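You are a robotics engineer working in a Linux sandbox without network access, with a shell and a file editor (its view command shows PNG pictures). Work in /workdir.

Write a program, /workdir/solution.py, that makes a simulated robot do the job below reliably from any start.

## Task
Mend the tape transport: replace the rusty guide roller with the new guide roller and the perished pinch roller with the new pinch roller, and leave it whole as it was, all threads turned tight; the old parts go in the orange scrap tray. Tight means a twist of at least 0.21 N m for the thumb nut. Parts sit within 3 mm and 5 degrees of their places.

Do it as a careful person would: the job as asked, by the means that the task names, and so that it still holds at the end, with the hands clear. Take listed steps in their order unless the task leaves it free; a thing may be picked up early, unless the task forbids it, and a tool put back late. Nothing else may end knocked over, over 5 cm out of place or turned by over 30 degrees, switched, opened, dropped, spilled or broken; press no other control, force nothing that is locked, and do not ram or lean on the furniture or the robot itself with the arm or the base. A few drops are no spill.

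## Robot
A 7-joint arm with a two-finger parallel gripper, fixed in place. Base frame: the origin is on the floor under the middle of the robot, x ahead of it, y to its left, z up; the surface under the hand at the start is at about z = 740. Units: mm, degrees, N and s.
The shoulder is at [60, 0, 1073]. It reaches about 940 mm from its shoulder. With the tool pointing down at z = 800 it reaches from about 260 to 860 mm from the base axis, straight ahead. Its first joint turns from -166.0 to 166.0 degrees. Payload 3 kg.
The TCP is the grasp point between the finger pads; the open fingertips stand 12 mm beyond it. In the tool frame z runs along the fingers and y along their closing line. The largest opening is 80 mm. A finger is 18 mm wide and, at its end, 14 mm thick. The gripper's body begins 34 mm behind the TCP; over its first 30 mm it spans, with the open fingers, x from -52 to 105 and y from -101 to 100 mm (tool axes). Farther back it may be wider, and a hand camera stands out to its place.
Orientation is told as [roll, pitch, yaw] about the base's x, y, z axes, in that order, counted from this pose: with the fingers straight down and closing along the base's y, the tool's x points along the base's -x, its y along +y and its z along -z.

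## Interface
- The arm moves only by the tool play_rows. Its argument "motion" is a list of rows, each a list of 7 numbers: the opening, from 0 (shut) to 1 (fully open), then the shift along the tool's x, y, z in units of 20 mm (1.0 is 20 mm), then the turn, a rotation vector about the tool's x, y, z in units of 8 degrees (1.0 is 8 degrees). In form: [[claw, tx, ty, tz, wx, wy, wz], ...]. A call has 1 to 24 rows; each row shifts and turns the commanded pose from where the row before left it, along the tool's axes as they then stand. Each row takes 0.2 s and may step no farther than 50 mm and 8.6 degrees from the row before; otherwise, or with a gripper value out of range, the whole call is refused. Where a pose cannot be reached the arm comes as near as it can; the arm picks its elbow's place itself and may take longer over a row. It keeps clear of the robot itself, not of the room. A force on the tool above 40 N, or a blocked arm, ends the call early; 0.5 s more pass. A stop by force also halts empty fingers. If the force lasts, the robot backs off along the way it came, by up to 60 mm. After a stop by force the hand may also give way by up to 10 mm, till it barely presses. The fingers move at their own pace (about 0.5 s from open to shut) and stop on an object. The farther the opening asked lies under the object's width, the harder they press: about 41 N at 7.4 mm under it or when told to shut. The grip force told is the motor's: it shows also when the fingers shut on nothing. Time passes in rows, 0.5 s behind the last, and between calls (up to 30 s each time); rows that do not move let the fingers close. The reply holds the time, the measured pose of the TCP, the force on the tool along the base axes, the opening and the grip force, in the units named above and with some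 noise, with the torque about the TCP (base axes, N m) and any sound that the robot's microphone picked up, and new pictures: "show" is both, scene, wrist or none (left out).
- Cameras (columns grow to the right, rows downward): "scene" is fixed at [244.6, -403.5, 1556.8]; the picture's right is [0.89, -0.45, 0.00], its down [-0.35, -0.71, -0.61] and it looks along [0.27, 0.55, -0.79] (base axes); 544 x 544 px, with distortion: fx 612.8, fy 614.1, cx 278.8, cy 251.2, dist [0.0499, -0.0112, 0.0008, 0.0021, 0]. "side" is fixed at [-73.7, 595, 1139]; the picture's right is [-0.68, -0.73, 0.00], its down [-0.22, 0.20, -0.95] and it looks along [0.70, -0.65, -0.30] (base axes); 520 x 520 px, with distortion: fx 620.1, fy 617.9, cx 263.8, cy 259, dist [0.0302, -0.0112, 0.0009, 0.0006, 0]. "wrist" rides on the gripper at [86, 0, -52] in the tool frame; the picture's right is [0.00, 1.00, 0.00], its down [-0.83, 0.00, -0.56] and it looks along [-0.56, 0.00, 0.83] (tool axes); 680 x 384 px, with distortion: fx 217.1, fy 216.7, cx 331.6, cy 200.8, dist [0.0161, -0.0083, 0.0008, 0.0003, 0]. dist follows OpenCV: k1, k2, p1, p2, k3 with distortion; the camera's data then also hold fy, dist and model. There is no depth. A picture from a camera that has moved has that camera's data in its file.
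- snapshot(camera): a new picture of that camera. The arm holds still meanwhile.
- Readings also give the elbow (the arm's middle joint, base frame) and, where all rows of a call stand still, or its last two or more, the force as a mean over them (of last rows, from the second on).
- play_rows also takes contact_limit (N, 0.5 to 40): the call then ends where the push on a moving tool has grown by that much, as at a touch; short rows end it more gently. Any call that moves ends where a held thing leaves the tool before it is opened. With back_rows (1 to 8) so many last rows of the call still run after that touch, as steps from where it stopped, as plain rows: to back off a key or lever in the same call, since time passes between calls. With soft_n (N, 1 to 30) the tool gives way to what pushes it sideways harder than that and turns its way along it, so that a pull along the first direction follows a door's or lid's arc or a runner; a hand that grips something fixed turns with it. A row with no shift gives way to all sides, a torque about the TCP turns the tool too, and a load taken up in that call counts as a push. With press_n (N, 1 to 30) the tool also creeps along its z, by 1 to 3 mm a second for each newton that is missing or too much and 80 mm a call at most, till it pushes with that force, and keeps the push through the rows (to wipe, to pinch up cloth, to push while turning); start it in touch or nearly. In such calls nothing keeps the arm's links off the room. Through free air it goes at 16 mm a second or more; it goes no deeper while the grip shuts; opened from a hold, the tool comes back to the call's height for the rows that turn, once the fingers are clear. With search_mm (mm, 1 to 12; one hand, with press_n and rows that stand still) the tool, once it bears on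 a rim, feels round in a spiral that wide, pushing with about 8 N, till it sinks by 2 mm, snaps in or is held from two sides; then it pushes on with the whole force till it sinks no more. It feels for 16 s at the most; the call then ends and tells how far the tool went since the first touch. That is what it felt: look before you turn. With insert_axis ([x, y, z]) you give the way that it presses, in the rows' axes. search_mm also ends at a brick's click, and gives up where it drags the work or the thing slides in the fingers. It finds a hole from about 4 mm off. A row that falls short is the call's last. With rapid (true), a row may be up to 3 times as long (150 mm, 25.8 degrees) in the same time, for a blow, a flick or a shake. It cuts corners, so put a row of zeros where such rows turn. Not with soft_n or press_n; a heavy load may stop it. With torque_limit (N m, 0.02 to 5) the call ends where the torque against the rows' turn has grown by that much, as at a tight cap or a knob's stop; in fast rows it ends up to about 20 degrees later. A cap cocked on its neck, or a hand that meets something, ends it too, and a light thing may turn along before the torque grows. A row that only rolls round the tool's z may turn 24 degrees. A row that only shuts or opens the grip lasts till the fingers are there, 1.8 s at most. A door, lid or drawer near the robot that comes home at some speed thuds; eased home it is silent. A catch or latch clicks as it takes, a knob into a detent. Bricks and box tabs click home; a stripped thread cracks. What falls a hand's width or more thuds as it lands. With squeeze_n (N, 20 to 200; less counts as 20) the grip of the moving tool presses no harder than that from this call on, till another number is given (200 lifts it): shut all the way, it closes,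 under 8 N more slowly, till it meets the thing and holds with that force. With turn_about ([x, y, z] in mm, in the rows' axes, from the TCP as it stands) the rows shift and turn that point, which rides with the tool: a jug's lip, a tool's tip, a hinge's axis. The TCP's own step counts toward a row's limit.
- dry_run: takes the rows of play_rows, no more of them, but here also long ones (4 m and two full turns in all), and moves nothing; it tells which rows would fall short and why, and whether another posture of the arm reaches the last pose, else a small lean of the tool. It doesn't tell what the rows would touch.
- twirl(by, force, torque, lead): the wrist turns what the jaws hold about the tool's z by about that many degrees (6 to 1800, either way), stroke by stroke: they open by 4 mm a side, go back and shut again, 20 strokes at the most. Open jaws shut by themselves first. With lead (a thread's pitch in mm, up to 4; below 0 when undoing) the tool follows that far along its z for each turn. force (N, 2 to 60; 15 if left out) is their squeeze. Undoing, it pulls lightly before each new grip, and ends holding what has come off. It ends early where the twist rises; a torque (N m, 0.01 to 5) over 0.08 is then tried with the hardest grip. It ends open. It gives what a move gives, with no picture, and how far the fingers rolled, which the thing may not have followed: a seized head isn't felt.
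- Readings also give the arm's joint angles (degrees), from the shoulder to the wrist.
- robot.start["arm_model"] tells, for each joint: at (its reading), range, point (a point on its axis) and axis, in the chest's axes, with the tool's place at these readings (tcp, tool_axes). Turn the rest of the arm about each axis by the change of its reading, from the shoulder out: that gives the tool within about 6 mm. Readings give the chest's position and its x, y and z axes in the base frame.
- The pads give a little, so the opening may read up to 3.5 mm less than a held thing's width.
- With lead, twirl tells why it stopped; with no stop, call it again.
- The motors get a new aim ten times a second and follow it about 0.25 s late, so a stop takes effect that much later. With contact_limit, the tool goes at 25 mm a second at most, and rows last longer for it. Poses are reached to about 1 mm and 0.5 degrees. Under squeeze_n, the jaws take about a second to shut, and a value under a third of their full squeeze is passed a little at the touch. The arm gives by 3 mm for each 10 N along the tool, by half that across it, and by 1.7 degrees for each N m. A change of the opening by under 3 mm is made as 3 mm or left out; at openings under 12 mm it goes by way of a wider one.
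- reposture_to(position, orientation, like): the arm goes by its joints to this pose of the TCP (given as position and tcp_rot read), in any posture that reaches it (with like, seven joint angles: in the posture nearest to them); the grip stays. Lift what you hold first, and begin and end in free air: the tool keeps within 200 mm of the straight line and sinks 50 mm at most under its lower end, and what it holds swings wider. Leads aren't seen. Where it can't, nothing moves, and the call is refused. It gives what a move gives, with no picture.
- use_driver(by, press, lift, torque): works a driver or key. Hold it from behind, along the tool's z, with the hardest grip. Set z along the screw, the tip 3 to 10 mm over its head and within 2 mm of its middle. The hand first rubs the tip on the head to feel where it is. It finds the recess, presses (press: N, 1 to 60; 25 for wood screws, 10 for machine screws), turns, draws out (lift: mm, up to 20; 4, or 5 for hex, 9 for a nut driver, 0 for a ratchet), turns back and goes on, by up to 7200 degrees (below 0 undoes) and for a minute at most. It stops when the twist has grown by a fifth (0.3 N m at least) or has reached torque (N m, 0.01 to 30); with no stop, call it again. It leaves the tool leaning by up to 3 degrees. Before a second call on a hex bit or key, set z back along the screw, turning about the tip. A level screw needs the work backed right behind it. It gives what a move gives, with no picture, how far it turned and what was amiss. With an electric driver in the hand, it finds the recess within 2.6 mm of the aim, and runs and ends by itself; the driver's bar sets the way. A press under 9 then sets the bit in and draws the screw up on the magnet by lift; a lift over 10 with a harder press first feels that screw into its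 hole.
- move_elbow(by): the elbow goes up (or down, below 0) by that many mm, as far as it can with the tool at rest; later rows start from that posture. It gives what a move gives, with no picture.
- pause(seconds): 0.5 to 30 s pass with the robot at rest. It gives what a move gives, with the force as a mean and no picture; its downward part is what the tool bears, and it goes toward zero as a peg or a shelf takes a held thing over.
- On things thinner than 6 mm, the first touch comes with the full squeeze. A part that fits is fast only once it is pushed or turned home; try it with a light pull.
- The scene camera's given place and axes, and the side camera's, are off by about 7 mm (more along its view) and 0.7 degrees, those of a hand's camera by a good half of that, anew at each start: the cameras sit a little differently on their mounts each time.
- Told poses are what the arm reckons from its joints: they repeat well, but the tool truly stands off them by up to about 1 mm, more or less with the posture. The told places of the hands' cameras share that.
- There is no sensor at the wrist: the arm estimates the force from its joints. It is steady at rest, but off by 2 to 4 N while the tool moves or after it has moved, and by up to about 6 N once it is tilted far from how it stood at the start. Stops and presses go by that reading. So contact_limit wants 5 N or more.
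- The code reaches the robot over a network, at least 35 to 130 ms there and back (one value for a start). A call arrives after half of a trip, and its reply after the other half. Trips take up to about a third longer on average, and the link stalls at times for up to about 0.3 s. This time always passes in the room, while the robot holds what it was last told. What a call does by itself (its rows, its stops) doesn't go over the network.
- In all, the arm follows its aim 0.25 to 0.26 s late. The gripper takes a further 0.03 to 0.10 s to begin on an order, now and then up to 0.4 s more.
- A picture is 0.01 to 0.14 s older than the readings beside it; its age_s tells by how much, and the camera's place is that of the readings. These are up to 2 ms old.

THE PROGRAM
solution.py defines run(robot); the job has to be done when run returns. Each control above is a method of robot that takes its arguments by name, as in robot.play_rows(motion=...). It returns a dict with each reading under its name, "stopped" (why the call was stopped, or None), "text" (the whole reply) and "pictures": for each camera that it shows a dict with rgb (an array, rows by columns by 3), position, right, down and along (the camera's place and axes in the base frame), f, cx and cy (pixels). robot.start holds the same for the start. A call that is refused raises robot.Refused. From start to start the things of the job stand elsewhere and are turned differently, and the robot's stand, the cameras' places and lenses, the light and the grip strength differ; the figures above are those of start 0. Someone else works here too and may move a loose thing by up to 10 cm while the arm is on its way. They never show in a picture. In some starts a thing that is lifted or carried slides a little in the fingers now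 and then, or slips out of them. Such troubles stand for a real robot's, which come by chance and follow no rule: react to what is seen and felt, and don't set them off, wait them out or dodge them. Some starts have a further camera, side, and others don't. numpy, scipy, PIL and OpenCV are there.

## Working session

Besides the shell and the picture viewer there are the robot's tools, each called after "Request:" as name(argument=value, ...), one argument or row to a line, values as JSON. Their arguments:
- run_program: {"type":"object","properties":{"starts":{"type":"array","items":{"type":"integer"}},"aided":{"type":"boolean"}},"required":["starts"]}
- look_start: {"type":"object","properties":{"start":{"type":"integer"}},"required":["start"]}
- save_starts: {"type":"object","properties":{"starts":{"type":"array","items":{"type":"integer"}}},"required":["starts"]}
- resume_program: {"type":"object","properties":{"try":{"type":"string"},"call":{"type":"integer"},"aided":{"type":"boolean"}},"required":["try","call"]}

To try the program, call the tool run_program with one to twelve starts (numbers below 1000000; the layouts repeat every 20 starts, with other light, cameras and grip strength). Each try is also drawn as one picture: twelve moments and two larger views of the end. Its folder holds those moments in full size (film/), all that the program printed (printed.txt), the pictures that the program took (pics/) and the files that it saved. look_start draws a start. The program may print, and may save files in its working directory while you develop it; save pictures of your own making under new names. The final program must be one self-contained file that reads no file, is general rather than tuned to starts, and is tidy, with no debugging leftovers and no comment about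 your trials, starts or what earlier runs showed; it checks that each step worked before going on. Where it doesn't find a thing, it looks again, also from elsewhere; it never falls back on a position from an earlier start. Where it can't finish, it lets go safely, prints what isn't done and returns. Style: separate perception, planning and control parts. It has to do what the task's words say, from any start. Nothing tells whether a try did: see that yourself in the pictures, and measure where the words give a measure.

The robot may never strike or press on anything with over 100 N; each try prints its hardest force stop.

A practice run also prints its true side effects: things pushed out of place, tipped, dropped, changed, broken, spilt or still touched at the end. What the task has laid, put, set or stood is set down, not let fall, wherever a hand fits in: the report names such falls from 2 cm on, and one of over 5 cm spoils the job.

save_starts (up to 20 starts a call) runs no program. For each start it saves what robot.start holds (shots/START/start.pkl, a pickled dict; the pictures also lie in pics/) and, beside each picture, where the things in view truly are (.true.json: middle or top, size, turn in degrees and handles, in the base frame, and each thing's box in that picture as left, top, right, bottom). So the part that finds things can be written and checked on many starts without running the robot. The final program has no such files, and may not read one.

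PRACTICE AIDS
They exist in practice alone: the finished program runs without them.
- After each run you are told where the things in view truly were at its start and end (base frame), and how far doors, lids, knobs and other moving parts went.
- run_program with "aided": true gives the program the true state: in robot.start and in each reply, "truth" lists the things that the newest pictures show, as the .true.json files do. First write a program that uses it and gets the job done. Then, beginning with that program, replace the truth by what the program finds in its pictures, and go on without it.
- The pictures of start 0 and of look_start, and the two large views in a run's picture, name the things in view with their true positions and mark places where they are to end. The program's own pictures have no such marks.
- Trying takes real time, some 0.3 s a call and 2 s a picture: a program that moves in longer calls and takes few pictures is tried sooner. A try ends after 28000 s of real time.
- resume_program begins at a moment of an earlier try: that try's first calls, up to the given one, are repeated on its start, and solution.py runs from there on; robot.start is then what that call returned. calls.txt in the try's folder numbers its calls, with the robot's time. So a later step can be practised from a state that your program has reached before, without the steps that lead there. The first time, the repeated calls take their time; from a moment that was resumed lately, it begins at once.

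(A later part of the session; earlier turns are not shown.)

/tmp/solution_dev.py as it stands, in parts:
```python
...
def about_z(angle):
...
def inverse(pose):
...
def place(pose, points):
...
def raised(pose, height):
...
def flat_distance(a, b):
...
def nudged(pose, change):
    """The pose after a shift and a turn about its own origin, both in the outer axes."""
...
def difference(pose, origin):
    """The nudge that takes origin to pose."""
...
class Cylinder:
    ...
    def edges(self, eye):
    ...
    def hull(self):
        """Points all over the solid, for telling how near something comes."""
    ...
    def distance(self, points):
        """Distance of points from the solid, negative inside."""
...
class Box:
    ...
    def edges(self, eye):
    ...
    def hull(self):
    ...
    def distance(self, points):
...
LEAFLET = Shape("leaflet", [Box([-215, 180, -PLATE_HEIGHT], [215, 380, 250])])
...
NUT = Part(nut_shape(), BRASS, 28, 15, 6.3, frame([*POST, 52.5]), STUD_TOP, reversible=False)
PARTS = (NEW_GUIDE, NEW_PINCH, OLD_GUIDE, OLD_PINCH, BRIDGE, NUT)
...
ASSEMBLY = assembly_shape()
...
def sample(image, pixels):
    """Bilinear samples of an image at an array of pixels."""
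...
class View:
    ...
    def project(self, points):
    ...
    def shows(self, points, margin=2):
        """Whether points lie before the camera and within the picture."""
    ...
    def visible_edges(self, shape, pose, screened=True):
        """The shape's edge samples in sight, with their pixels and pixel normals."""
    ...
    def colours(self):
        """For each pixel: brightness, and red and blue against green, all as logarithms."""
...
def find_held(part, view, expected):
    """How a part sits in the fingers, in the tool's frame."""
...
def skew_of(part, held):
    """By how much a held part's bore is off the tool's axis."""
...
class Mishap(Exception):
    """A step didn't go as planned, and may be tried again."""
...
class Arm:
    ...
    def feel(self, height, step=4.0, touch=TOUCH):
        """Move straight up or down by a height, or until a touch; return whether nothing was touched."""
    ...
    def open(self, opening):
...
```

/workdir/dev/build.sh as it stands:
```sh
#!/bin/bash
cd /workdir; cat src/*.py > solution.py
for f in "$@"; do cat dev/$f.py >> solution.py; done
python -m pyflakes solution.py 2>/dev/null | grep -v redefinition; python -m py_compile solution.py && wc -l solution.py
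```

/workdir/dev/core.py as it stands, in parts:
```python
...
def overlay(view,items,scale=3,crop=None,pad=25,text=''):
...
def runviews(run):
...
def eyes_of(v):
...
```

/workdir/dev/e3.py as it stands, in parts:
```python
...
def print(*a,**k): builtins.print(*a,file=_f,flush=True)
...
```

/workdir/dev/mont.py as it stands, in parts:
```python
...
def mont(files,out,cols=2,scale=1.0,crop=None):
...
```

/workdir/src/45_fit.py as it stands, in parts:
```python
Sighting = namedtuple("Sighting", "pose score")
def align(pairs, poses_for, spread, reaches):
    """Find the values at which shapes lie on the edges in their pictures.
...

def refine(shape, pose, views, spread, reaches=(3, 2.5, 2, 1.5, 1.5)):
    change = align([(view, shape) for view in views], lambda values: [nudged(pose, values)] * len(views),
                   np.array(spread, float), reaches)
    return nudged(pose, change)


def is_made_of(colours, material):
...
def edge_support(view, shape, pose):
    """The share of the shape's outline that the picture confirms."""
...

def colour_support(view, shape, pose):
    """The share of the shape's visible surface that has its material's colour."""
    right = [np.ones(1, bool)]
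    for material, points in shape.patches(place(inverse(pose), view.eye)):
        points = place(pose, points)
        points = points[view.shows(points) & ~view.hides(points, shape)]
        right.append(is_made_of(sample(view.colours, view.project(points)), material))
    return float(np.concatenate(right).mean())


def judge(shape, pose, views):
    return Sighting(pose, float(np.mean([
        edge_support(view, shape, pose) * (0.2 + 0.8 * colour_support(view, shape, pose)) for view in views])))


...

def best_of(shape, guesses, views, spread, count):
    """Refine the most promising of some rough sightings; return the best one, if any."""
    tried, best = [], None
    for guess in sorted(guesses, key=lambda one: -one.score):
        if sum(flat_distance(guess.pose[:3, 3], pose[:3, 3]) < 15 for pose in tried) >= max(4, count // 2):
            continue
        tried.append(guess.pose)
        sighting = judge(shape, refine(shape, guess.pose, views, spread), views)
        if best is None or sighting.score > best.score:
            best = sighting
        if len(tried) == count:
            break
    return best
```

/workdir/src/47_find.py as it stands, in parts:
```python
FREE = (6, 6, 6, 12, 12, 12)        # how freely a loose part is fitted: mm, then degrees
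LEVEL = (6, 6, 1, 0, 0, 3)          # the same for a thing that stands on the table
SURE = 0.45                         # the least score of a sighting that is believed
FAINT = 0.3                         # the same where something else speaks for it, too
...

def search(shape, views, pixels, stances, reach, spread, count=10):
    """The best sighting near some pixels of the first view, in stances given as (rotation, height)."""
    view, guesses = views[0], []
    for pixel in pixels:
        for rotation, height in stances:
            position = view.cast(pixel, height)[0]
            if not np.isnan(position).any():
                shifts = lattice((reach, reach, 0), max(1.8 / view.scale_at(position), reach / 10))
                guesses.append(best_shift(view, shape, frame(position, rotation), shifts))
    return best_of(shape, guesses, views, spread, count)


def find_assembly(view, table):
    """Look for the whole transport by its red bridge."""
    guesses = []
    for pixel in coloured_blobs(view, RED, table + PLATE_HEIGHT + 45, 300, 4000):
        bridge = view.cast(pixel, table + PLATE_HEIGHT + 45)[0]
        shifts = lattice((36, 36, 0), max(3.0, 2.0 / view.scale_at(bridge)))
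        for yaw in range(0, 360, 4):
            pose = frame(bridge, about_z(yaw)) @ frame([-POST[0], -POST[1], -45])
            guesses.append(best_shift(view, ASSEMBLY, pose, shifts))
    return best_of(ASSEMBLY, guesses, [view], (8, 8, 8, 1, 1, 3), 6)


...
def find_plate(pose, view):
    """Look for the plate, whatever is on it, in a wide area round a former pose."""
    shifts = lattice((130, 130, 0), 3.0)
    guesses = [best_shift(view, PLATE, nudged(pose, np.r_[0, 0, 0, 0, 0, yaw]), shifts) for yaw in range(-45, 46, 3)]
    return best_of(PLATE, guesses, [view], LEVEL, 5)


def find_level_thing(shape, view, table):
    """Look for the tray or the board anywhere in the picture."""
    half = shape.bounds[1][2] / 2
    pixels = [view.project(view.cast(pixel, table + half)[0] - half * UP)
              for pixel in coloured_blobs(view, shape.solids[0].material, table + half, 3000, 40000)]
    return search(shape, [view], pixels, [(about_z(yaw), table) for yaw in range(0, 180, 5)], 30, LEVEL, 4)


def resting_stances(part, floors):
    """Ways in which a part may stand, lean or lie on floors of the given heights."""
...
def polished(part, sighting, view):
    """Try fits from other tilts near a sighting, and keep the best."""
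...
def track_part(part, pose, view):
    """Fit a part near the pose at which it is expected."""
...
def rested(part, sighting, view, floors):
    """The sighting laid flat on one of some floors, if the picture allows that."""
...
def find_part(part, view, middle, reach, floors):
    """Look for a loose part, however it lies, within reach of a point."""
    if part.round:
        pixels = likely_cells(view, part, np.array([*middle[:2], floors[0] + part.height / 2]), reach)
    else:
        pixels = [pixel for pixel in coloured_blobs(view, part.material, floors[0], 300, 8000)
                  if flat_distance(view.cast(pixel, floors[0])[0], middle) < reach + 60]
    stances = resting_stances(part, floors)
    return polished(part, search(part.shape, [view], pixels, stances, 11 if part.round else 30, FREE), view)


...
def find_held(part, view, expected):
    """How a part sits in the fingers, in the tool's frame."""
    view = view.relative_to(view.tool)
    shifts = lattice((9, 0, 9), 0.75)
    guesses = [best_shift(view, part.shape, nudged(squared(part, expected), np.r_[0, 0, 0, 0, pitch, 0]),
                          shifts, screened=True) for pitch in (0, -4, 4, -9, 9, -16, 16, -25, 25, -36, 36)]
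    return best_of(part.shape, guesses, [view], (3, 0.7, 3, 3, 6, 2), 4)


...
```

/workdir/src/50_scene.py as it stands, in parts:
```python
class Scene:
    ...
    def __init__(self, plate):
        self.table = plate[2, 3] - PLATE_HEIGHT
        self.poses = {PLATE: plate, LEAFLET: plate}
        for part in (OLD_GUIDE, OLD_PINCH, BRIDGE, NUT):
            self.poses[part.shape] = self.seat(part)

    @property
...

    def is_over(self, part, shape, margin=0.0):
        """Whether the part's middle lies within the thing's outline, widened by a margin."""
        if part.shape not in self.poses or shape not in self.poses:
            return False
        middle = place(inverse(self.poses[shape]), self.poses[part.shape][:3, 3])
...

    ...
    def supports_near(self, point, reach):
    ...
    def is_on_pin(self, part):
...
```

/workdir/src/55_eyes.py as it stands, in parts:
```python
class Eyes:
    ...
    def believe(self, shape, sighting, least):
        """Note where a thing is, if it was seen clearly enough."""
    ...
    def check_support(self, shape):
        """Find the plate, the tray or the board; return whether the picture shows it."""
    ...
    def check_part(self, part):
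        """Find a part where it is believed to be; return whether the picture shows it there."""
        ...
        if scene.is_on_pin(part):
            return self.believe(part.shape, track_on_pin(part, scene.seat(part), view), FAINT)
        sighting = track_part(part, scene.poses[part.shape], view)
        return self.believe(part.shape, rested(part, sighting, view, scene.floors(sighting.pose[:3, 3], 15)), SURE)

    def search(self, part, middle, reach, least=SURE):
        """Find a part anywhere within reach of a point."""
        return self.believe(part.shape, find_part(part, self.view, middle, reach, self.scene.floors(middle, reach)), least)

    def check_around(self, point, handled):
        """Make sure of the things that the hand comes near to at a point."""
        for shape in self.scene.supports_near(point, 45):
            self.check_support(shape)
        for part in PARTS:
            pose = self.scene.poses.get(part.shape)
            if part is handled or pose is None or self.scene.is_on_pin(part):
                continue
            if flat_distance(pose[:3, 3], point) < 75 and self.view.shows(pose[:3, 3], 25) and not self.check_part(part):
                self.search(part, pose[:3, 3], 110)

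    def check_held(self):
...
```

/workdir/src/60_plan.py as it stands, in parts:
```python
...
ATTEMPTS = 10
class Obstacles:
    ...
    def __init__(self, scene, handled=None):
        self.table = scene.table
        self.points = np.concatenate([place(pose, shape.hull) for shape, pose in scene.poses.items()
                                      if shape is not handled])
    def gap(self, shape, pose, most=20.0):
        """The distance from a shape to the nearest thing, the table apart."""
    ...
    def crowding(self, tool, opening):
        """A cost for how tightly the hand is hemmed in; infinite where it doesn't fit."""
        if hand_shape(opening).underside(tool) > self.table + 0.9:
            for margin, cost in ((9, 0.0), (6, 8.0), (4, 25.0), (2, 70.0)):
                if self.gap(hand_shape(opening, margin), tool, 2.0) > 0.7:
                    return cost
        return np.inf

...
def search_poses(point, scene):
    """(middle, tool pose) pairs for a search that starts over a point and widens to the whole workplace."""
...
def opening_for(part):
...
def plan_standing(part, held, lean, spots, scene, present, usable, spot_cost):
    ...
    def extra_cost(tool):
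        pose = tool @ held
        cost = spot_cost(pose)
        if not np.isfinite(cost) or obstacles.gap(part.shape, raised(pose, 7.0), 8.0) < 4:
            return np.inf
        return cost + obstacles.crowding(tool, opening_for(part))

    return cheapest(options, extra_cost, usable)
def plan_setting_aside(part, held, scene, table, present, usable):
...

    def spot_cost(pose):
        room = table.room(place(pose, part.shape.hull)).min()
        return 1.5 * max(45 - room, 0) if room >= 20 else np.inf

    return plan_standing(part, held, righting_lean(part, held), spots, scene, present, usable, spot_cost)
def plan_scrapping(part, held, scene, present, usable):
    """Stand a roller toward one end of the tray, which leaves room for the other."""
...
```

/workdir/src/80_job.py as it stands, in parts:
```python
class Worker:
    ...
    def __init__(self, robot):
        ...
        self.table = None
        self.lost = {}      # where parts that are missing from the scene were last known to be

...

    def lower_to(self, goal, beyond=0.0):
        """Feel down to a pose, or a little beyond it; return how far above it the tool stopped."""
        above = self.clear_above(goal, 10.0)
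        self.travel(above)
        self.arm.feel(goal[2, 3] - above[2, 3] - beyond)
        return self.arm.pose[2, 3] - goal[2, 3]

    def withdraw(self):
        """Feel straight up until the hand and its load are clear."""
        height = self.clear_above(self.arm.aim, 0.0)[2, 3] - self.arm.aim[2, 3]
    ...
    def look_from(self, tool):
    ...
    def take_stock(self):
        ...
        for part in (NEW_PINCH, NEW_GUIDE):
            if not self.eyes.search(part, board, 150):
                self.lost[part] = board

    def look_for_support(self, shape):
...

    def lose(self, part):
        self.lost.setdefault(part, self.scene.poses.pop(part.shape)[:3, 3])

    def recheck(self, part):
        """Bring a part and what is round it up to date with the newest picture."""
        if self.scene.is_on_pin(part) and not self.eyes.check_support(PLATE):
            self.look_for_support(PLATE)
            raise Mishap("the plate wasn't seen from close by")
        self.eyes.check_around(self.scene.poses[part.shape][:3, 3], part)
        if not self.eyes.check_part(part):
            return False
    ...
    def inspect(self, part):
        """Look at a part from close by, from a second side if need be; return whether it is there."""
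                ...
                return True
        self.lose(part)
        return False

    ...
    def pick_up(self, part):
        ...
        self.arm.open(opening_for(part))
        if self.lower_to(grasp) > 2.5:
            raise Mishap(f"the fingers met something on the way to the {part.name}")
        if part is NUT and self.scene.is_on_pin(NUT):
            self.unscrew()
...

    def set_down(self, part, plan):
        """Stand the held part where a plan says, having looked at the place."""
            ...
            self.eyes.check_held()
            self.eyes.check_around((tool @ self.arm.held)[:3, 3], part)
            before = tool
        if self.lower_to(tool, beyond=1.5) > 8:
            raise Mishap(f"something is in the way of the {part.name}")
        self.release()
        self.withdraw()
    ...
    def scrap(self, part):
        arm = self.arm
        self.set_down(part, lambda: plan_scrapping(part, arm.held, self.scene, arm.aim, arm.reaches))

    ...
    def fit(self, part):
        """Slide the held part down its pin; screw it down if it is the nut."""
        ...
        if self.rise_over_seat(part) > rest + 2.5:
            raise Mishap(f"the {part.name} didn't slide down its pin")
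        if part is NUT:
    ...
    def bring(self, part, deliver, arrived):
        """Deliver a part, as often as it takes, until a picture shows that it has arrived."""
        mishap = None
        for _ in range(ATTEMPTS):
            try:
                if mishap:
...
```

View /workdir/pics/m.png

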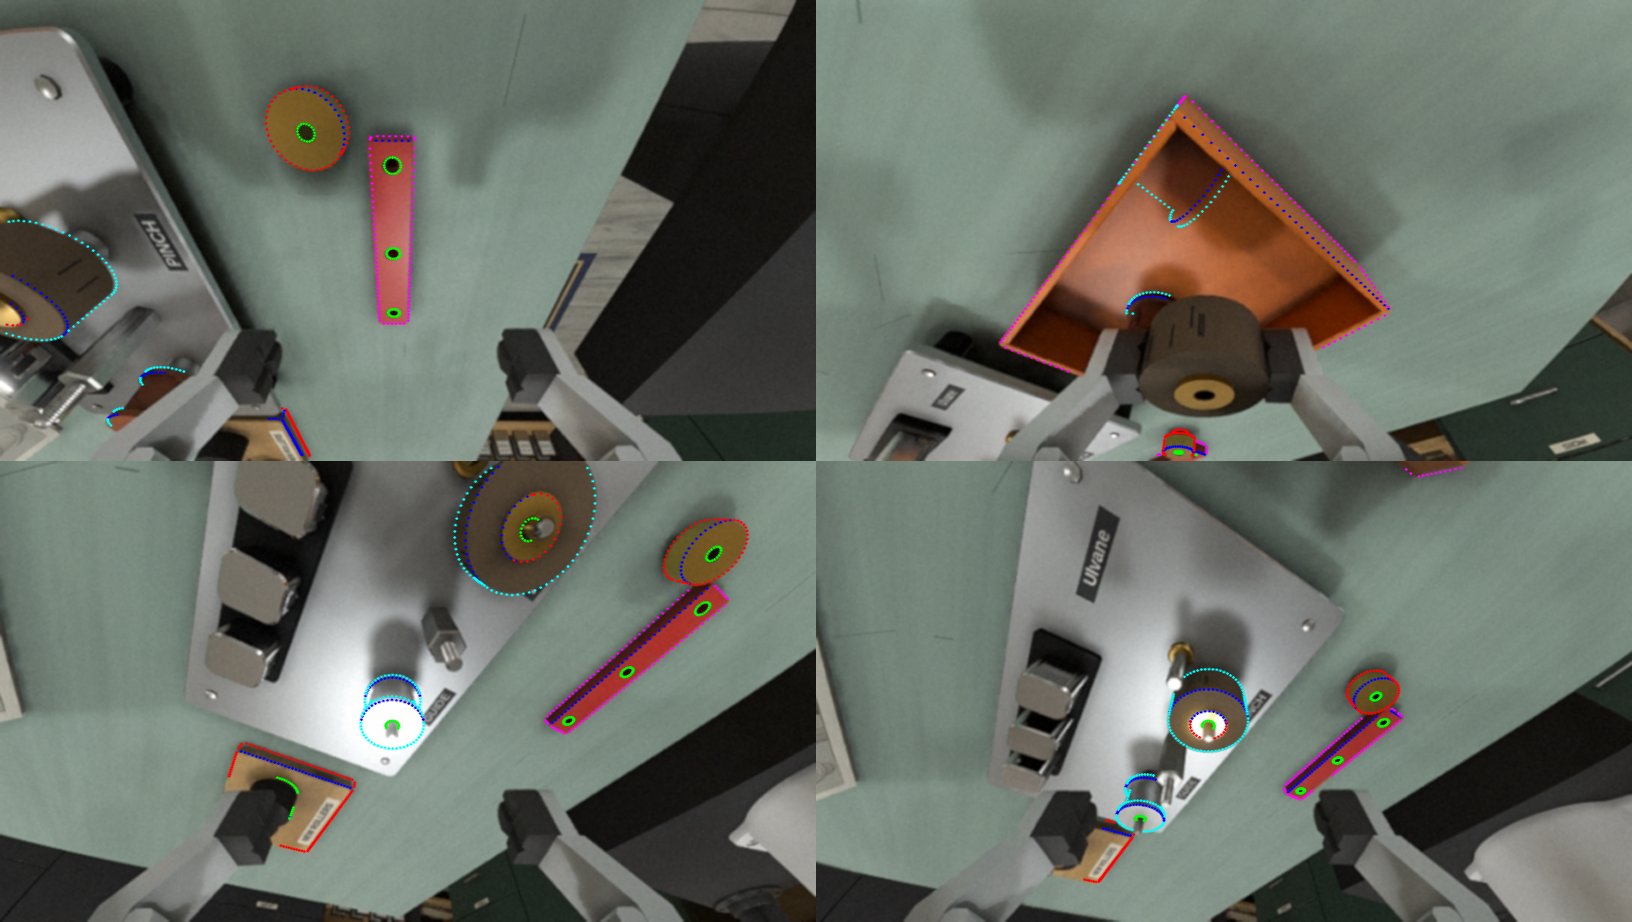

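```bash
cd /workdir; python - <<'E'
def sub(p,*pairs):
    s=open(p).read()
    for a,b in pairs:
        assert s.count(a)==1,(p,a,s.count(a))
        s=s.replace(a,b)
    open(p,'w').write(s)
open('dev/sub.py','w').write('''def sub(p,*pairs):
    p='/workdir/src/'+p; s=open(p).read()
    for a,b in pairs:
        assert s.count(a)==1,(p,a,s.count(a))
        s=s.replace(a,b)
    open(p,'w').write(s)
''')
sub('src/45_fit.py',
('''def colour_support(view, shape, pose):
    """The share of the shape's visible surface that has its material's colour."""
    right = [np.ones(1, bool)]
''','''def visible_share(view, shape, pose):
    """How much of the outline that faces the camera is in the picture and not behind something."""
    eye = place(inverse(pose), view.eye)
    return len(view.visible_edges(shape, pose)[1]) / max(shape.edges(eye).facing.sum(), 1)


def colour_support(view, shape, pose):
    """The share of the shape's visible surface that has its material's colour, or may have it under glare."""
    right = [np.ones(1)]
'''),
('''        right.append(is_made_of(sample(view.colours, view.project(points)), material))
''','''        colours = sample(view.colours, view.project(points))
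        washed_out = is_made_of(colours * [1, 1.6, 1.6], material) | is_made_of(colours * [1, 2.6, 2.6], material)
        glare = 0.8 * washed_out * (colours[:, 0] > 4.6) + 0.7 * (colours[:, 0] > 5.4)
        right.append(np.minimum(is_made_of(colours, material) + glare, 1))
'''))
sub('src/47_find.py',
('''    stances = resting_stances(part, floors)
    return polished(part, search(part.shape, [view], pixels, stances, 11 if part.round else 30, FREE), view)
''','''    guesses = rough_sightings(part.shape, view, pixels, resting_stances(part, floors), 11 if part.round else 30)
    return polished(part, best_of(part.shape, guesses, view, FREE, 12, is_plausible), view)
'''),
('''def search(shape, views, pixels, stances, reach, spread, count=10):
    """The best sighting near some pixels of the first view, in stances given as (rotation, height)."""
    view, guesses = views[0], []
''','''def rough_sightings(shape, view, pixels, stances, reach):
    """The best shift near each of some pixels, for each stance given as (rotation, height)."""
    guesses = []
'''),
('''    return best_of(shape, guesses, views, spread, count)
''','''    return guesses


def is_plausible(shape, pose, view):
    """Whether a thing at that pose would be mostly in sight, and not sunk into another."""
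    points = place(pose, shape.hull)
    return visible_share(view, shape, pose) > 0.55 and all(
        (other.distance(place(inverse(at), points)) < -1.8).mean() < 0.05
        for other, at, _ in view.in_front if other is not shape)
'''),
("return best_of(ASSEMBLY, guesses, [view], (8","return best_of(ASSEMBLY, guesses, view, (8"),
("best_of(PLATE, guesses, [view], LEVEL","best_of(PLATE, guesses, view, LEVEL"),
('''    return search(shape, [view], pixels, [(about_z(yaw), table) for yaw in range(0, 180, 5)], 30, LEVEL, 4)
''','''    stances = [(about_z(yaw), table) for yaw in range(0, 180, 5)]
    return best_of(shape, rough_sightings(shape, view, pixels, stances, 30), view, LEVEL, 4)
'''),
("best_of(part.shape, guesses, [view], (3, 0.7","best_of(part.shape, guesses, view, (3, 0.7"))
import re
for p in ('src/47_find.py',):
    s=open(p).read(); s=s.replace('[view]','view'); open(p,'w').write(s)
sub('src/45_fit.py',
('''def refine(shape, pose, views, spread, reaches=(3, 2.5, 2, 1.5, 1.5)):
    change = align([(view, shape) for view in views], lambda values: [nudged(pose, values)] * len(views),
                   np.array(spread, float), reaches)
    return nudged(pose, change)
''','''def refine(shape, pose, view, spread, reaches=(3, 2.5, 2, 1.5, 1.5)):
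    return nudged(pose, align([(view, shape)], lambda values: [nudged(pose, values)], spread, reaches))
'''),
('''def judge(shape, pose, views):
    return Sighting(pose, float(np.mean([
        edge_support(view, shape, pose) * (0.2 + 0.8 * colour_support(view, shape, pose)) for view in views])))
''','''def judge(shape, pose, view):
    return Sighting(pose, edge_support(view, shape, pose) * (0.2 + 0.8 * colour_support(view, shape, pose)))
'''),
('''def best_of(shape, guesses, views, spread, count):''','''def best_of(shape, guesses, view, spread, count, admits=lambda shape, pose, view: True):'''),
('''>= max(4, count // 2):
            continue
        tried.append(guess.pose)
        sighting = judge(shape, refine(shape, guess.pose, views, spread), views)
        if best is None or sighting.score > best.score:
''','''>= max(4, count // 3):
            continue
        if not admits(shape, guess.pose, view):
            continue
        tried.append(guess.pose)
        sighting = judge(shape, refine(shape, guess.pose, view, spread), view)
        if (best is None or sighting.score > best.score) and admits(shape, sighting.pose, view):
'''))
sub('src/50_scene.py',
('''        self.poses = {PLATE: plate, LEAFLET: plate}
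''','''        self.poses = {PLATE: plate, LEAFLET: plate}
        self.lost = {}          # for parts whose place is in doubt: where they were last known to be
        self.blocked = []       # tool poses that the hand couldn't get to in the present step
'''),
('''    def is_over(self''','''    def lose(self, part):
        self.lost.setdefault(part, self.poses.pop(part.shape)[:3, 3])

    def is_over(self'''))
sub('src/55_eyes.py',
('''        sighting = track_part(part, scene.poses[part.shape], view)
        return self.believe(part.shape, rested(part, sighting, view, scene.floors(sighting.pose[:3, 3], 15)), SURE)

    def search(self, part, middle, reach, least=SURE):
        """Find a part anywhere within reach of a point."""
        return self.believe(part.shape, find_part(part, self.view, middle, reach, self.scene.floors(middle, reach)), least)
''','''        expected = scene.poses[part.shape]
        sighting = track_part(part, expected, view)
        sighting = rested(part, sighting, view, scene.floors(sighting.pose[:3, 3], 15))
        foreseen = part not in scene.lost and np.linalg.norm(difference(sighting.pose, expected)[:3]) < 3
        return self.believe(part.shape, sighting, FAINT if foreseen else SURE)

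    def search(self, part, middle, reach, least=SURE):
        """Find a part anywhere within reach of a point; it counts as lost until a second picture bears that out."""
        floors = self.scene.floors(middle, reach)
        return self.believe(part.shape, find_part(part, self.view, middle, reach, floors), least)
'''),
('''        """Make sure of the things that the hand comes near to at a point."""
        for shape in self.scene.supports_near(point, 45):
            self.check_support(shape)
        for part in PARTS:
            pose = self.scene.poses.get(part.shape)
            if part is handled or pose is None or self.scene.is_on_pin(part):
                continue
            if flat_distance(pose[:3, 3], point) < 75 and self.view.shows(pose[:3, 3], 25) and not self.check_part(part):
                self.search(part, pose[:3, 3], 110)
''','''        """Make sure of the things that the hand comes near to at a point; return the supports that are missing."""
        scene = self.scene
        missing = [shape for shape in scene.supports_near(point, 45) if not self.check_support(shape)]
        for part in PARTS:
            pose = scene.poses.get(part.shape)
            if part is handled or pose is None or scene.is_on_pin(part) or flat_distance(pose[:3, 3], point) > 75:
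                continue
            if visible_share(self.view, part.shape, pose) > 0.8 and not self.check_part(part):
                scene.lose(part)
                self.search(part, pose[:3, 3], 110)
        return missing
'''))
sub('src/60_plan.py',
('''        self.table = scene.table
        self.points''','''        self.table, self.blocked = scene.table, scene.blocked
        self.points'''),
('''        """A cost for how tightly the hand is hemmed in; infinite where it doesn't fit."""
''','''        """A cost for how tightly the hand is hemmed in, or was stopped before; infinite where it doesn't fit."""
        stopped = sum(max(1 - flat_distance(tool[:3, 3], other[:3, 3]) / 45, 0)
                      * (40 + 25 * (tool[:3, 1] @ other[:3, 1]) ** 2 + 10 * (tool[:3, 1] @ other[:3, 1]))
                      for other in self.blocked)
'''),
("                    return cost\n","                    return cost + stopped\n"),
('''        cost = spot_cost(pose)
        if not np.isfinite(cost) or obstacles.gap(part.shape, raised(pose, 7.0), 8.0) < 4:
            return np.inf
        return cost + obstacles.crowding(tool, opening_for(part))
''','''        cost = spot_cost(pose)
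        if not np.isfinite(cost) or obstacles.gap(part.shape, raised(pose, 7.0), 8.0) < 4:
            return np.inf
        return cost + obstacles.crowding(tool, opening_for(part))
'''),
('''    def spot_cost(pose):
        room = table.room(place(pose, part.shape.hull)).min()
        return 1.5 * max(45 - room, 0) if room >= 20 else np.inf
''','''    others = np.array([pose[:3, 3] for pose in scene.poses.values()])

    def spot_cost(pose):
        room = table.room(place(pose, part.shape.hull[::5])).min()
        nearest = part.shape.distance(place(inverse(pose), others)).min()
        return 1.5 * max(45 - room, 0) + max(55 - nearest, 0) if room >= 20 else np.inf
'''))
s=open('src/80_job.py').read().replace('self.lost','self.scene.lost'); open('src/80_job.py','w').write(s)
sub('src/80_job.py',
('''        self.scene.lost = {}      # where parts that are missing from the scene were last known to be
''',''),
('''    def lose(self, part):
        self.scene.lost.setdefault(part, self.scene.poses.pop(part.shape)[:3, 3])

''',''),
("        self.lose(part)\n","        self.scene.lose(part)\n"),
('''            if not self.eyes.search(part, board, 150):
                self.scene.lost[part] = board
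''','''            self.scene.lost[part] = board
            self.eyes.search(part, board, 150)
'''),
('''        for middle, tool in search_poses(self.scene.lost[part], self.scene):
            self.look_from(tool)
            self.eyes.check_around(middle, part)
            for _ in range(2):
                if not self.eyes.search(part, middle, 160, FAINT):
                    break
                if self.inspect(part):
                    return
''','''        if part.shape in self.scene.poses and self.inspect(part):
            return
        for middle, tool in search_poses(self.scene.lost[part], self.scene):
            self.look_from(tool)
            self.eyes.check_around(middle, part)
            if self.eyes.search(part, middle, 160, FAINT) and self.inspect(part):
                return
'''),
('''        if self.scene.is_on_pin(part) and not self.eyes.check_support(PLATE):
            self.look_for_support(PLATE)
            raise Mishap("the plate wasn't seen from close by")
        self.eyes.check_around(self.scene.poses[part.shape][:3, 3], part)
''','''        self.check_around(self.scene.poses[part.shape][:3, 3], part, PLATE if self.scene.is_on_pin(part) else None)
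'''),
('''    def recheck(self, part):''','''    def check_around(self, point, part, needed):
        if needed in self.eyes.check_around(point, part):
            self.look_for_support(needed)
            raise Mishap(f"the {needed.name} had to be looked for")

    def recheck(self, part):'''),
('''        self.arm.feel(goal[2, 3] - above[2, 3] - beyond)
        return self.arm.pose[2, 3] - goal[2, 3]
''','''        self.arm.feel(goal[2, 3] - above[2, 3] - beyond)
        if self.arm.pose[2, 3] > goal[2, 3] + short:
            self.scene.blocked.append(goal)
            raise Mishap("something is in the way")
'''),
('''    def lower_to(self, goal, beyond=0.0):
        """Feel down to a pose, or a little beyond it; return how far above it the tool stopped."""
''','''    def lower_to(self, goal, short, beyond=0.0):
        """Feel down to a pose; the tool may stop short of it, or go beyond it, by the given amounts."""
'''),
('''        if self.lower_to(grasp) > 2.5:
            raise Mishap(f"the fingers met something on the way to the {part.name}")
''','''        self.lower_to(grasp, short=2.5)
'''),
('''        if self.lower_to(tool, beyond=1.5) > 8:
            raise Mishap(f"something is in the way of the {part.name}")
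''','''        self.lower_to(tool, short=6.0, beyond=1.5)
'''),
("def set_down(self, part, plan):","def set_down(self, part, plan, support=None):"),
("            self.eyes.check_around((tool @ self.arm.held)[:3, 3], part)\n","            self.check_around((tool @ self.arm.held)[:3, 3], part, support)\n"),
("plan_scrapping(part, arm.held, self.scene, arm.aim, arm.reaches))","plan_scrapping(part, arm.held, self.scene, arm.aim, arm.reaches), TRAY)"),
('''            raise Mishap(f"the {part.name} didn't slide down its pin")''','''            self.scene.blocked.append(tool)
            raise Mishap(f"the {part.name} didn't slide down its pin")'''),
('''        mishap = None
        for _ in range(ATTEMPTS):''','''        mishap = None
        self.scene.blocked.clear()
        for _ in range(ATTEMPTS):'''),
)
E
dev/build.sh shim
```

```text
1980 solution.py
```

Request:
run_program(
  starts=[0,3],
  aided=true,
)

```text
start 0: the program ran to its end; ended at 486 s after 317 calls; force stops 1, the hardest at 40 N; side effects: none; picture: runs/017_start0/film.png
truly, at the start (base frame, mm): guide roller middle [509.0, 327.0, 761.0], turned 131.0 degrees; pinch roller middle [535.0, 250.0, 761.0], turned -90.0 degrees; roller bridge middle [501.0, 50.0, 803.0], turned -90.0 degrees; thumb nut middle [501.0, 50.0, 814.0], turned -90.0 degrees; rusty guide roller middle [501.0, 96.0, 786.0], turned -90.0 degrees; perished pinch roller middle [501.0, 4.0, 786.0], turned -90.0 degrees; orange scrap tray top [528.0, -192.0, 744.0], turned -87.0 degrees; roller board middle [525.0, 280.0, 750.0], turned -90.0 degrees; tape transport plate middle [535.0, 50.0, 777.0], turned -90.0 degrees
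truly, at the end (base frame, mm): guide roller middle [501.0, 96.0, 786.0], turned 131.0 degrees; pinch roller middle [501.0, 3.0, 786.0], turned -130.0 degrees; roller bridge middle [500.0, 49.0, 803.0], turned -90.0 degrees; thumb nut middle [515.0, 33.0, 772.0], turned -9.0 degrees; rusty guide roller middle [526.0, -164.0, 756.0], turned -90.0 degrees; perished pinch roller middle [528.0, -206.0, 756.0], turned -95.0 degrees; orange scrap tray top [528.0, -192.0, 744.0], turned -87.0 degrees; tape transport plate middle [535.0, 50.0, 777.0], turned -90.0 degrees; scrap tray middle [528.0, -192.0, 755.0], turned -87.0 degrees; roller board middle [525.0, 279.0, 750.0], turned -90.0 degrees; tape transport leaflet middle [815.0, 50.0, 873.0], turned -90.0 degrees
Done: take off the thumb nut
Done: take off the bridge
Done: scrap the rusty guide roller
Done: fit the new guide roller
Done: scrap the perished pinch roller
Done: fit the new pinch roller
Done: put the bridge back
Trying again: the fingers missed the thumb nut.
Trying again: the thumb nut isn't where it was.
Trying again: the hand doesn't fit round the thumb nut.
Trying again: the hand doesn't fit round the thumb nut.
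Trying again: the hand doesn't fit round the thumb nut.
Trying again: the hand doesn't fit round the thumb nut.
Trying again: the hand doesn't fit round the thumb nut.
Trying again: the hand doesn't fit round the thumb nut.
Trying again: the hand doesn't fit round the thumb nut.
Trying again: the hand doesn't fit round the thumb nut.
Stopped: the thumb nut couldn't be brought to its place. Not done: tighten the thumb nut.
calls 317 time 485.7 cpu 88

start 3: the program ran to its end; ended at 318 s after 175 calls; force stops 0; side effects: tt pinch old is still touched; picture: runs/017_start3/film.png
truly, at the start (base frame, mm): guide roller middle [485.0, 214.0, 761.0], turned -90.0 degrees; pinch roller middle [469.0, 108.0, 759.0], turned -150.0 degrees; roller bridge middle [451.0, -50.0, 803.0], turned -90.0 degrees; thumb nut middle [451.0, -50.0, 814.0], turned -90.0 degrees; rusty guide roller middle [451.0, -4.0, 786.0], turned -90.0 degrees; perished pinch roller middle [451.0, -96.0, 786.0], turned -90.0 degrees; orange scrap tray top [471.0, -276.0, 744.0], turned -98.0 degrees; scrap tray middle [471.0, -276.0, 755.0], turned -98.0 degrees; tape transport plate middle [485.0, -50.0, 777.0], turned -90.0 degrees; red patch lead middle [629.0, -485.0, 743.0]
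truly, at the end (base frame, mm): guide roller middle [451.0, -4.0, 786.0], turned -142.0 degrees; pinch roller middle [469.0, 108.0, 758.0], turned -150.0 degrees; roller bridge middle [349.0, 69.0, 744.0], turned -75.0 degrees; thumb nut middle [348.0, -50.0, 747.0], turned -107.0 degrees; rusty guide roller middle [470.0, -282.0, 756.0], turned -64.0 degrees; perished pinch roller middle [451.0, -95.0, 834.0], turned -90.0 degrees; orange scrap tray top [471.0, -276.0, 744.0], turned -98.0 degrees; tape transport plate middle [485.0, -50.0, 777.0], turned -90.0 degrees; scrap tray middle [471.0, -276.0, 755.0], turned -98.0 degrees; roller board middle [475.0, 181.0, 750.0], turned -90.0 degrees; tape transport leaflet middle [765.0, -50.0, 873.0], turned -90.0 degrees
Done: take off the thumb nut
Done: take off the bridge
Done: scrap the rusty guide roller
Done: fit the new guide roller
Trying again: there is no room for the perished pinch roller.
Trying again: there is no room for the perished pinch roller.
Trying again: there is no room for the perished pinch roller.
Trying again: there is no room for the perished pinch roller.
Trying again: there is no room for the perished pinch roller.
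Trying again: there is no room for the perished pinch roller.
Trying again: there is no room for the perished pinch roller.
Trying again: there is no room for the perished pinch roller.
Trying again: there is no room for the perished pinch roller.
Trying again: there is no room for the perished pinch roller.
Stopped: the perished pinch roller couldn't be brought to its place. Not done: scrap the perished pinch roller, fit the new pinch roller, put the bridge back, tighten the thumb nut.
calls 175 time 318.0 cpu 81
```

```bash
cd /workdir && cat > dev/lg.sh <<'E'
#!/bin/bash
# lg.sh run from to [grep -v pattern]
awk -v a=$2 -v b=$3 '{c=substr($0,2,3)+0; if(c>=a&&c<=b) print}' /workdir/runs/$1/log.txt | grep -v "${4:-  look}" | sed -E "s/^\[(...) *[0-9]*s cpu....\] */\1 /; s/\{'mean force[^}]*\}//; s/ +/ /g; s/\[ /[/g; s/ \]/]/g; s/true tilt/tt/" | cut -c1-210
E
chmod +x dev/lg.sh; grep -n "bring\|RECOVER" runs/017_start0/log.txt | cut -c1-100 | head -12; n=$(grep "fit thumb nut" runs/017_start0/log.txt | head -1 | cut -c2-4); dev/lg.sh 017_start0 $((n-2)) $((n+36))
```

```text
34:[ 25    56s cpu  39] == bring thumb nut
111:[ 91   186s cpu  43] == bring roller bridge
144:[114   217s cpu  46] == bring rusty guide roller
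189:[143   254s cpu  49] == bring new guide roller
236:[171   292s cpu  53] == bring perished pinch roller
272:[194   329s cpu  62] == bring new pinch roller
318:[221   366s cpu  66] == bring roller bridge
354:[243   394s cpu  69] == bring thumb nut
397:[270   429s cpu  72] == RECOVER the fingers missed the thumb nut
421:[284   444s cpu  73] == RECOVER the thumb nut isn't where it was
447:[296   461s cpu  77] == RECOVER the hand doesn't fit round the thumb nut
456:[299   464s cpu  78] == RECOVER the hand doesn't fit round the thumb nut
252 play 1 [402.7 -40.5 752.7] [0. 0.1 59.8] F [-2.1 -1. 0.2] Tz 0.05 w 27.3 
253 play 7 cont [402.9 -40.8 785.5] [0. 0.1 59.8] F [-2.4 -3.6 -2.4] Tz -0.14 w 27.3 
254 held thumb nut 0.80 [-0.9 -0.2 5.2] skew 1.4 moved [-0.2 -0.2 -0.1 1.1 -0.7 -0.] err [1. 0.8 0.4] tt 0 yaw 32.0
254 == fit thumb nut
255 play 18 [503. 49.2 844.8] [0. 0. 165.1] F [-3.4 0.2 0.3] Tz -0.2 w 27.3 
256 play 1 [502.9 49.1 844.8] [0. 0. 165.] F [-3.3 0.2 0.3] Tz -0.21 w 27.3 
257 play 1 [502.9 48.9 845.8] [0. 0. 165.5] F [-2.3 -1.4 -1.6] Tz -0.17 w 27.3 
257 == line_up thumb nut
258 held thumb nut 0.77 [-1.6 -0. 5.6] skew 1.2 moved [-0.7 0.2 0.4 -1.1 -0.4 -0.] err [-1. 0.5 0.2] tt 0 yaw 137.0
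258 see plate 0.88 [536. 50.5 762.2] tilt 0 yaw -90.0 err [1. 0.5 -14.8] tt 0 yaw -90.0 
259 play 2 [502.9 49.8 834.] [0. 0. 165.5] F [-2. -1.8 -1.2] Tz 0.05 w 27.3 
260 held thumb nut 0.72 [-1.1 -0.1 5.4] skew 0.5 moved [0.5 -0.1 -0.2 0.4 0.9 0.] err [-0.5 0.2 -0.6] tt 0 yaw 137.0
260 see plate 0.87 [535.8 50.3 762.1] tilt 0 yaw -90.0 err [0.8 0.3 -14.9] tt 0 yaw -90.0 
261 play 1 [502. 50.4 834.6] [0. 0. 165.] F [-1.3 -3.4 0.2] Tz 0.17 w 27.3 
262 held thumb nut 0.74 [-1.8 -0.1 5.8] skew 0.7 moved [-0.6 -0. 0.3 -0. -0.3 -0.] err [-1.2 0.9 0.2] tt 0 yaw 137.0
262 see plate 0.86 [535.8 50.2 762.3] tilt 0 yaw -90.0 err [0.8 0.2 -14.7] tt 0 yaw -90.0 
263 play 1 [503.6 49.7 833.8] [0. 0. 165.] F [-1.2 -1.8 -1.3] Tz 0.06 w 27.3 
264 held thumb nut 0.69 [-2.7 -0.1 6.2] skew 1.2 moved [-1. -0. 0.5 0.2 -0.6 -0.] err [-1.8 0.4 -1.1] tt 0 yaw 137.0
264 see plate 0.86 [535.7 50.2 762.2] tilt 0 yaw -90.0 err [0.7 0.2 -14.8] tt 0 yaw -90.0 
265 play 1 [504.2 49.4 834.8] [0. 0. 165.5] F [-5.5 -0.9 0.] Tz -0.06 w 27.3 
266 play 5 cont [503.8 49.2 827.2] [0. -0.1 165.5] F [-2.3 -1.6 1.4] Tz -0.05 w 27.3 STOP stopped in row 5: the force on the tool changed by as much as was aske {'stopped in row 5': "the force on the tool chang
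266 == screw_down
267 play 11 torq [504.5 49.2 827.4] [-0.1 -0.2 -74.1] F [-2.2 -2.2 3.1] Tz 0.03 w 27.3 
268 play 1 [504.3 49.3 826.1] [-0.1 -0.1 -74.6] F [-2.5 -2.5 -0.8] Tz 0.13 w 38.1 
269 play 11 [504.2 48.9 825.9] [0.4 0.1 166.1] F [-0.4 -2.1 -0.5] Tz -0.16 w 38.1 
270 play 1 [502.7 49.6 831.1] [0.5 0.2 165.9] F [-2.3 -1.5 -0.2] Tz 0.02 w 0.0 STOP stopped in row 1: the force on the tool passed its limit at 40 N (the 
270 == RECOVER the fingers missed the thumb nut
271 play 1 [503.5 49.6 826.8] [0.4 0. 165.8] F [-2.5 -1.3 0.2] Tz 0.11 w 24.9 
272 play 5 cont [503.7 50.1 850.8] [0.4 0. 165.8] F [-2. -3.1 -1.4] Tz -0.14 w 24.9 
272 == pick_up thumb nut
272 == aim_at thumb nut
273 play 1 [503.8 50.1 850.9] [0.4 0. 165.8] F [-1.9 -3.2 -1.5] Tz -0.14 w 79.8 
274 play 4 [505.6 47.2 883.1] [0.1 -0.3 169.8] F [-0.4 -0.9 0.1] Tz -0.06 w 79.8 
275 play 1 [505.7 47.2 883.1] [0.1 -0.3 169.8] F [-0.3 -0.8 0.1] Tz -0.06 w 79.8 
276 play 1 [505.4 46.1 886.3] [-0.4 -0.1 170.3] F [-0.2 -2.2 -1.9] Tz -0.1 w 79.8 
277 play 1 [505.7 47.2 887.8] [0.1 -0.3 169.8] F [-1.7 -2.9 -1.3] Tz -0.11 w 79.8 
278 see plate 0.88 [535.9 50.3 762.5] tilt 0 yaw -90.0 err [0.9 0.3 -14.5] tt 0 yaw -90.0 
278 see thumb nut 0.03 [516.1 46.6 816.4] tilt 18 yaw -100.4 err [1.1 13.6 44.4] tt 37 yaw -9.0 REJECTED
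278 == inspect thumb nut
279 play 3 [505.7 47.2 886.5] [0.1 -0.3 169.8] F [-2.4 -3.2 -1.6] Tz -0.08 w 79.8 
280 play 1 [505.7 47.1 886.5] [0.1 -0.3 169.8] F [-2.4 -3.2 -1.7] Tz -0.07 w 79.8 
281 see plate 0.89 [535.9 50.3 762.5] tilt 0 yaw -90.0 err [0.9 0.3 -14.5] tt 0 yaw -90.0 
281 see thumb nut 0.02 [514.9 47.4 814.7] tilt 18 yaw -100.3 err [-0.1 14.4 42.7] tt 37 yaw -9.0 REJECTED
282 play 16 [505.3 46.8 886.8] [0. 0.1 79.8] F [-0.7 -3.8 0.5] Tz 0.03 w 79.8 
283 play 1 [505.4 46.7 886.7] [0. 0.1 79.9] F [-0.6 -3.8 0.3] Tz 0.03 w 79.8 
284 see plate 0.85 [536. 50.5 762.4] tilt 0 yaw -90.0 err [1. 0.5 -14.6] tt 0 yaw -90.0 
284 see thumb nut 0.03 [498.9 42.2 812.9] tilt 8 yaw -100.7 err [-16.1 9.2 40.9] tt 37 yaw -9.0 REJECTED
284 == RECOVER the thumb nut isn't where it was
284 == look_for thumb nut
285 play 12 [505.5 47.4 889.7] [0. 0. 5.2] F [1.2 -1.9 0.3] Tz -0.02 w 79.8 
286 play 1 [505.5 47.4 889.7] [0. 0. 5.3] F [1.3 -1.9 0.2] Tz -0.03 w 79.8 
287 see plate 0.79 [535.8 50.3 762.] tilt 0 yaw -90.1 err [0.8 0.3 -15.] tt 0 yaw -90.0 
287 see thumb nut - REJECTED
288 play 18 [505.8 47.2 889.5] [0.1 0.1 125.2] F [-1.4 -0.7 0.8] Tz -0.03 w 79.8 
289 play 1 [505.8 47.2 889.5] [0.1 0.1 125.1] F [-1.4 -0.6 0.8] Tz -0.02 w 79.8 
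290 see plate 0.87 [535.8 50.1 762.2] tilt 0 yaw -89.9 err [0.8 0.1 -14.8] tt 0 yaw -90.0 
290 see thumb nut 0.80 [514.5 34.4 769.1] tilt 38 yaw 170.6 err [-0.5 1.4 -2.9] tt 37 yaw -9.0 
290 == inspect thumb nut
```

```bash
cd /workdir/dev; cat > t6.py <<'E'
from core import *
V=runviews('017_start0')
ims=[]
for c in (77,254,258,264):
    v=[v for v in V if v['call']==c][0]; e=eyes_of(v); view=e.view
    s=find_held(NUT,view,e.arm.held); print(c,s.score,s.pose[:3,3],skew_of(NUT,s.pose))
    ims.append(overlay(view,[(NUT.shape,view.tool@s.pose)],6,(275,220,395,350)))
mont(ims,'../pics/m.png',2)
E
python t6.py
```

```text
77 0.7819774145051824 [-1.52 -0.12 12.31] 0.4717691359862974
254 0.8027925282203122 [-0.92 -0.18  5.23] 1.395741494476794
258 0.7746933935194052 [-1.64 -0.01  5.6 ] 1.1794285801825226
264 0.6895461233884934 [-2.74 -0.1   6.23] 1.2347286254580767
```

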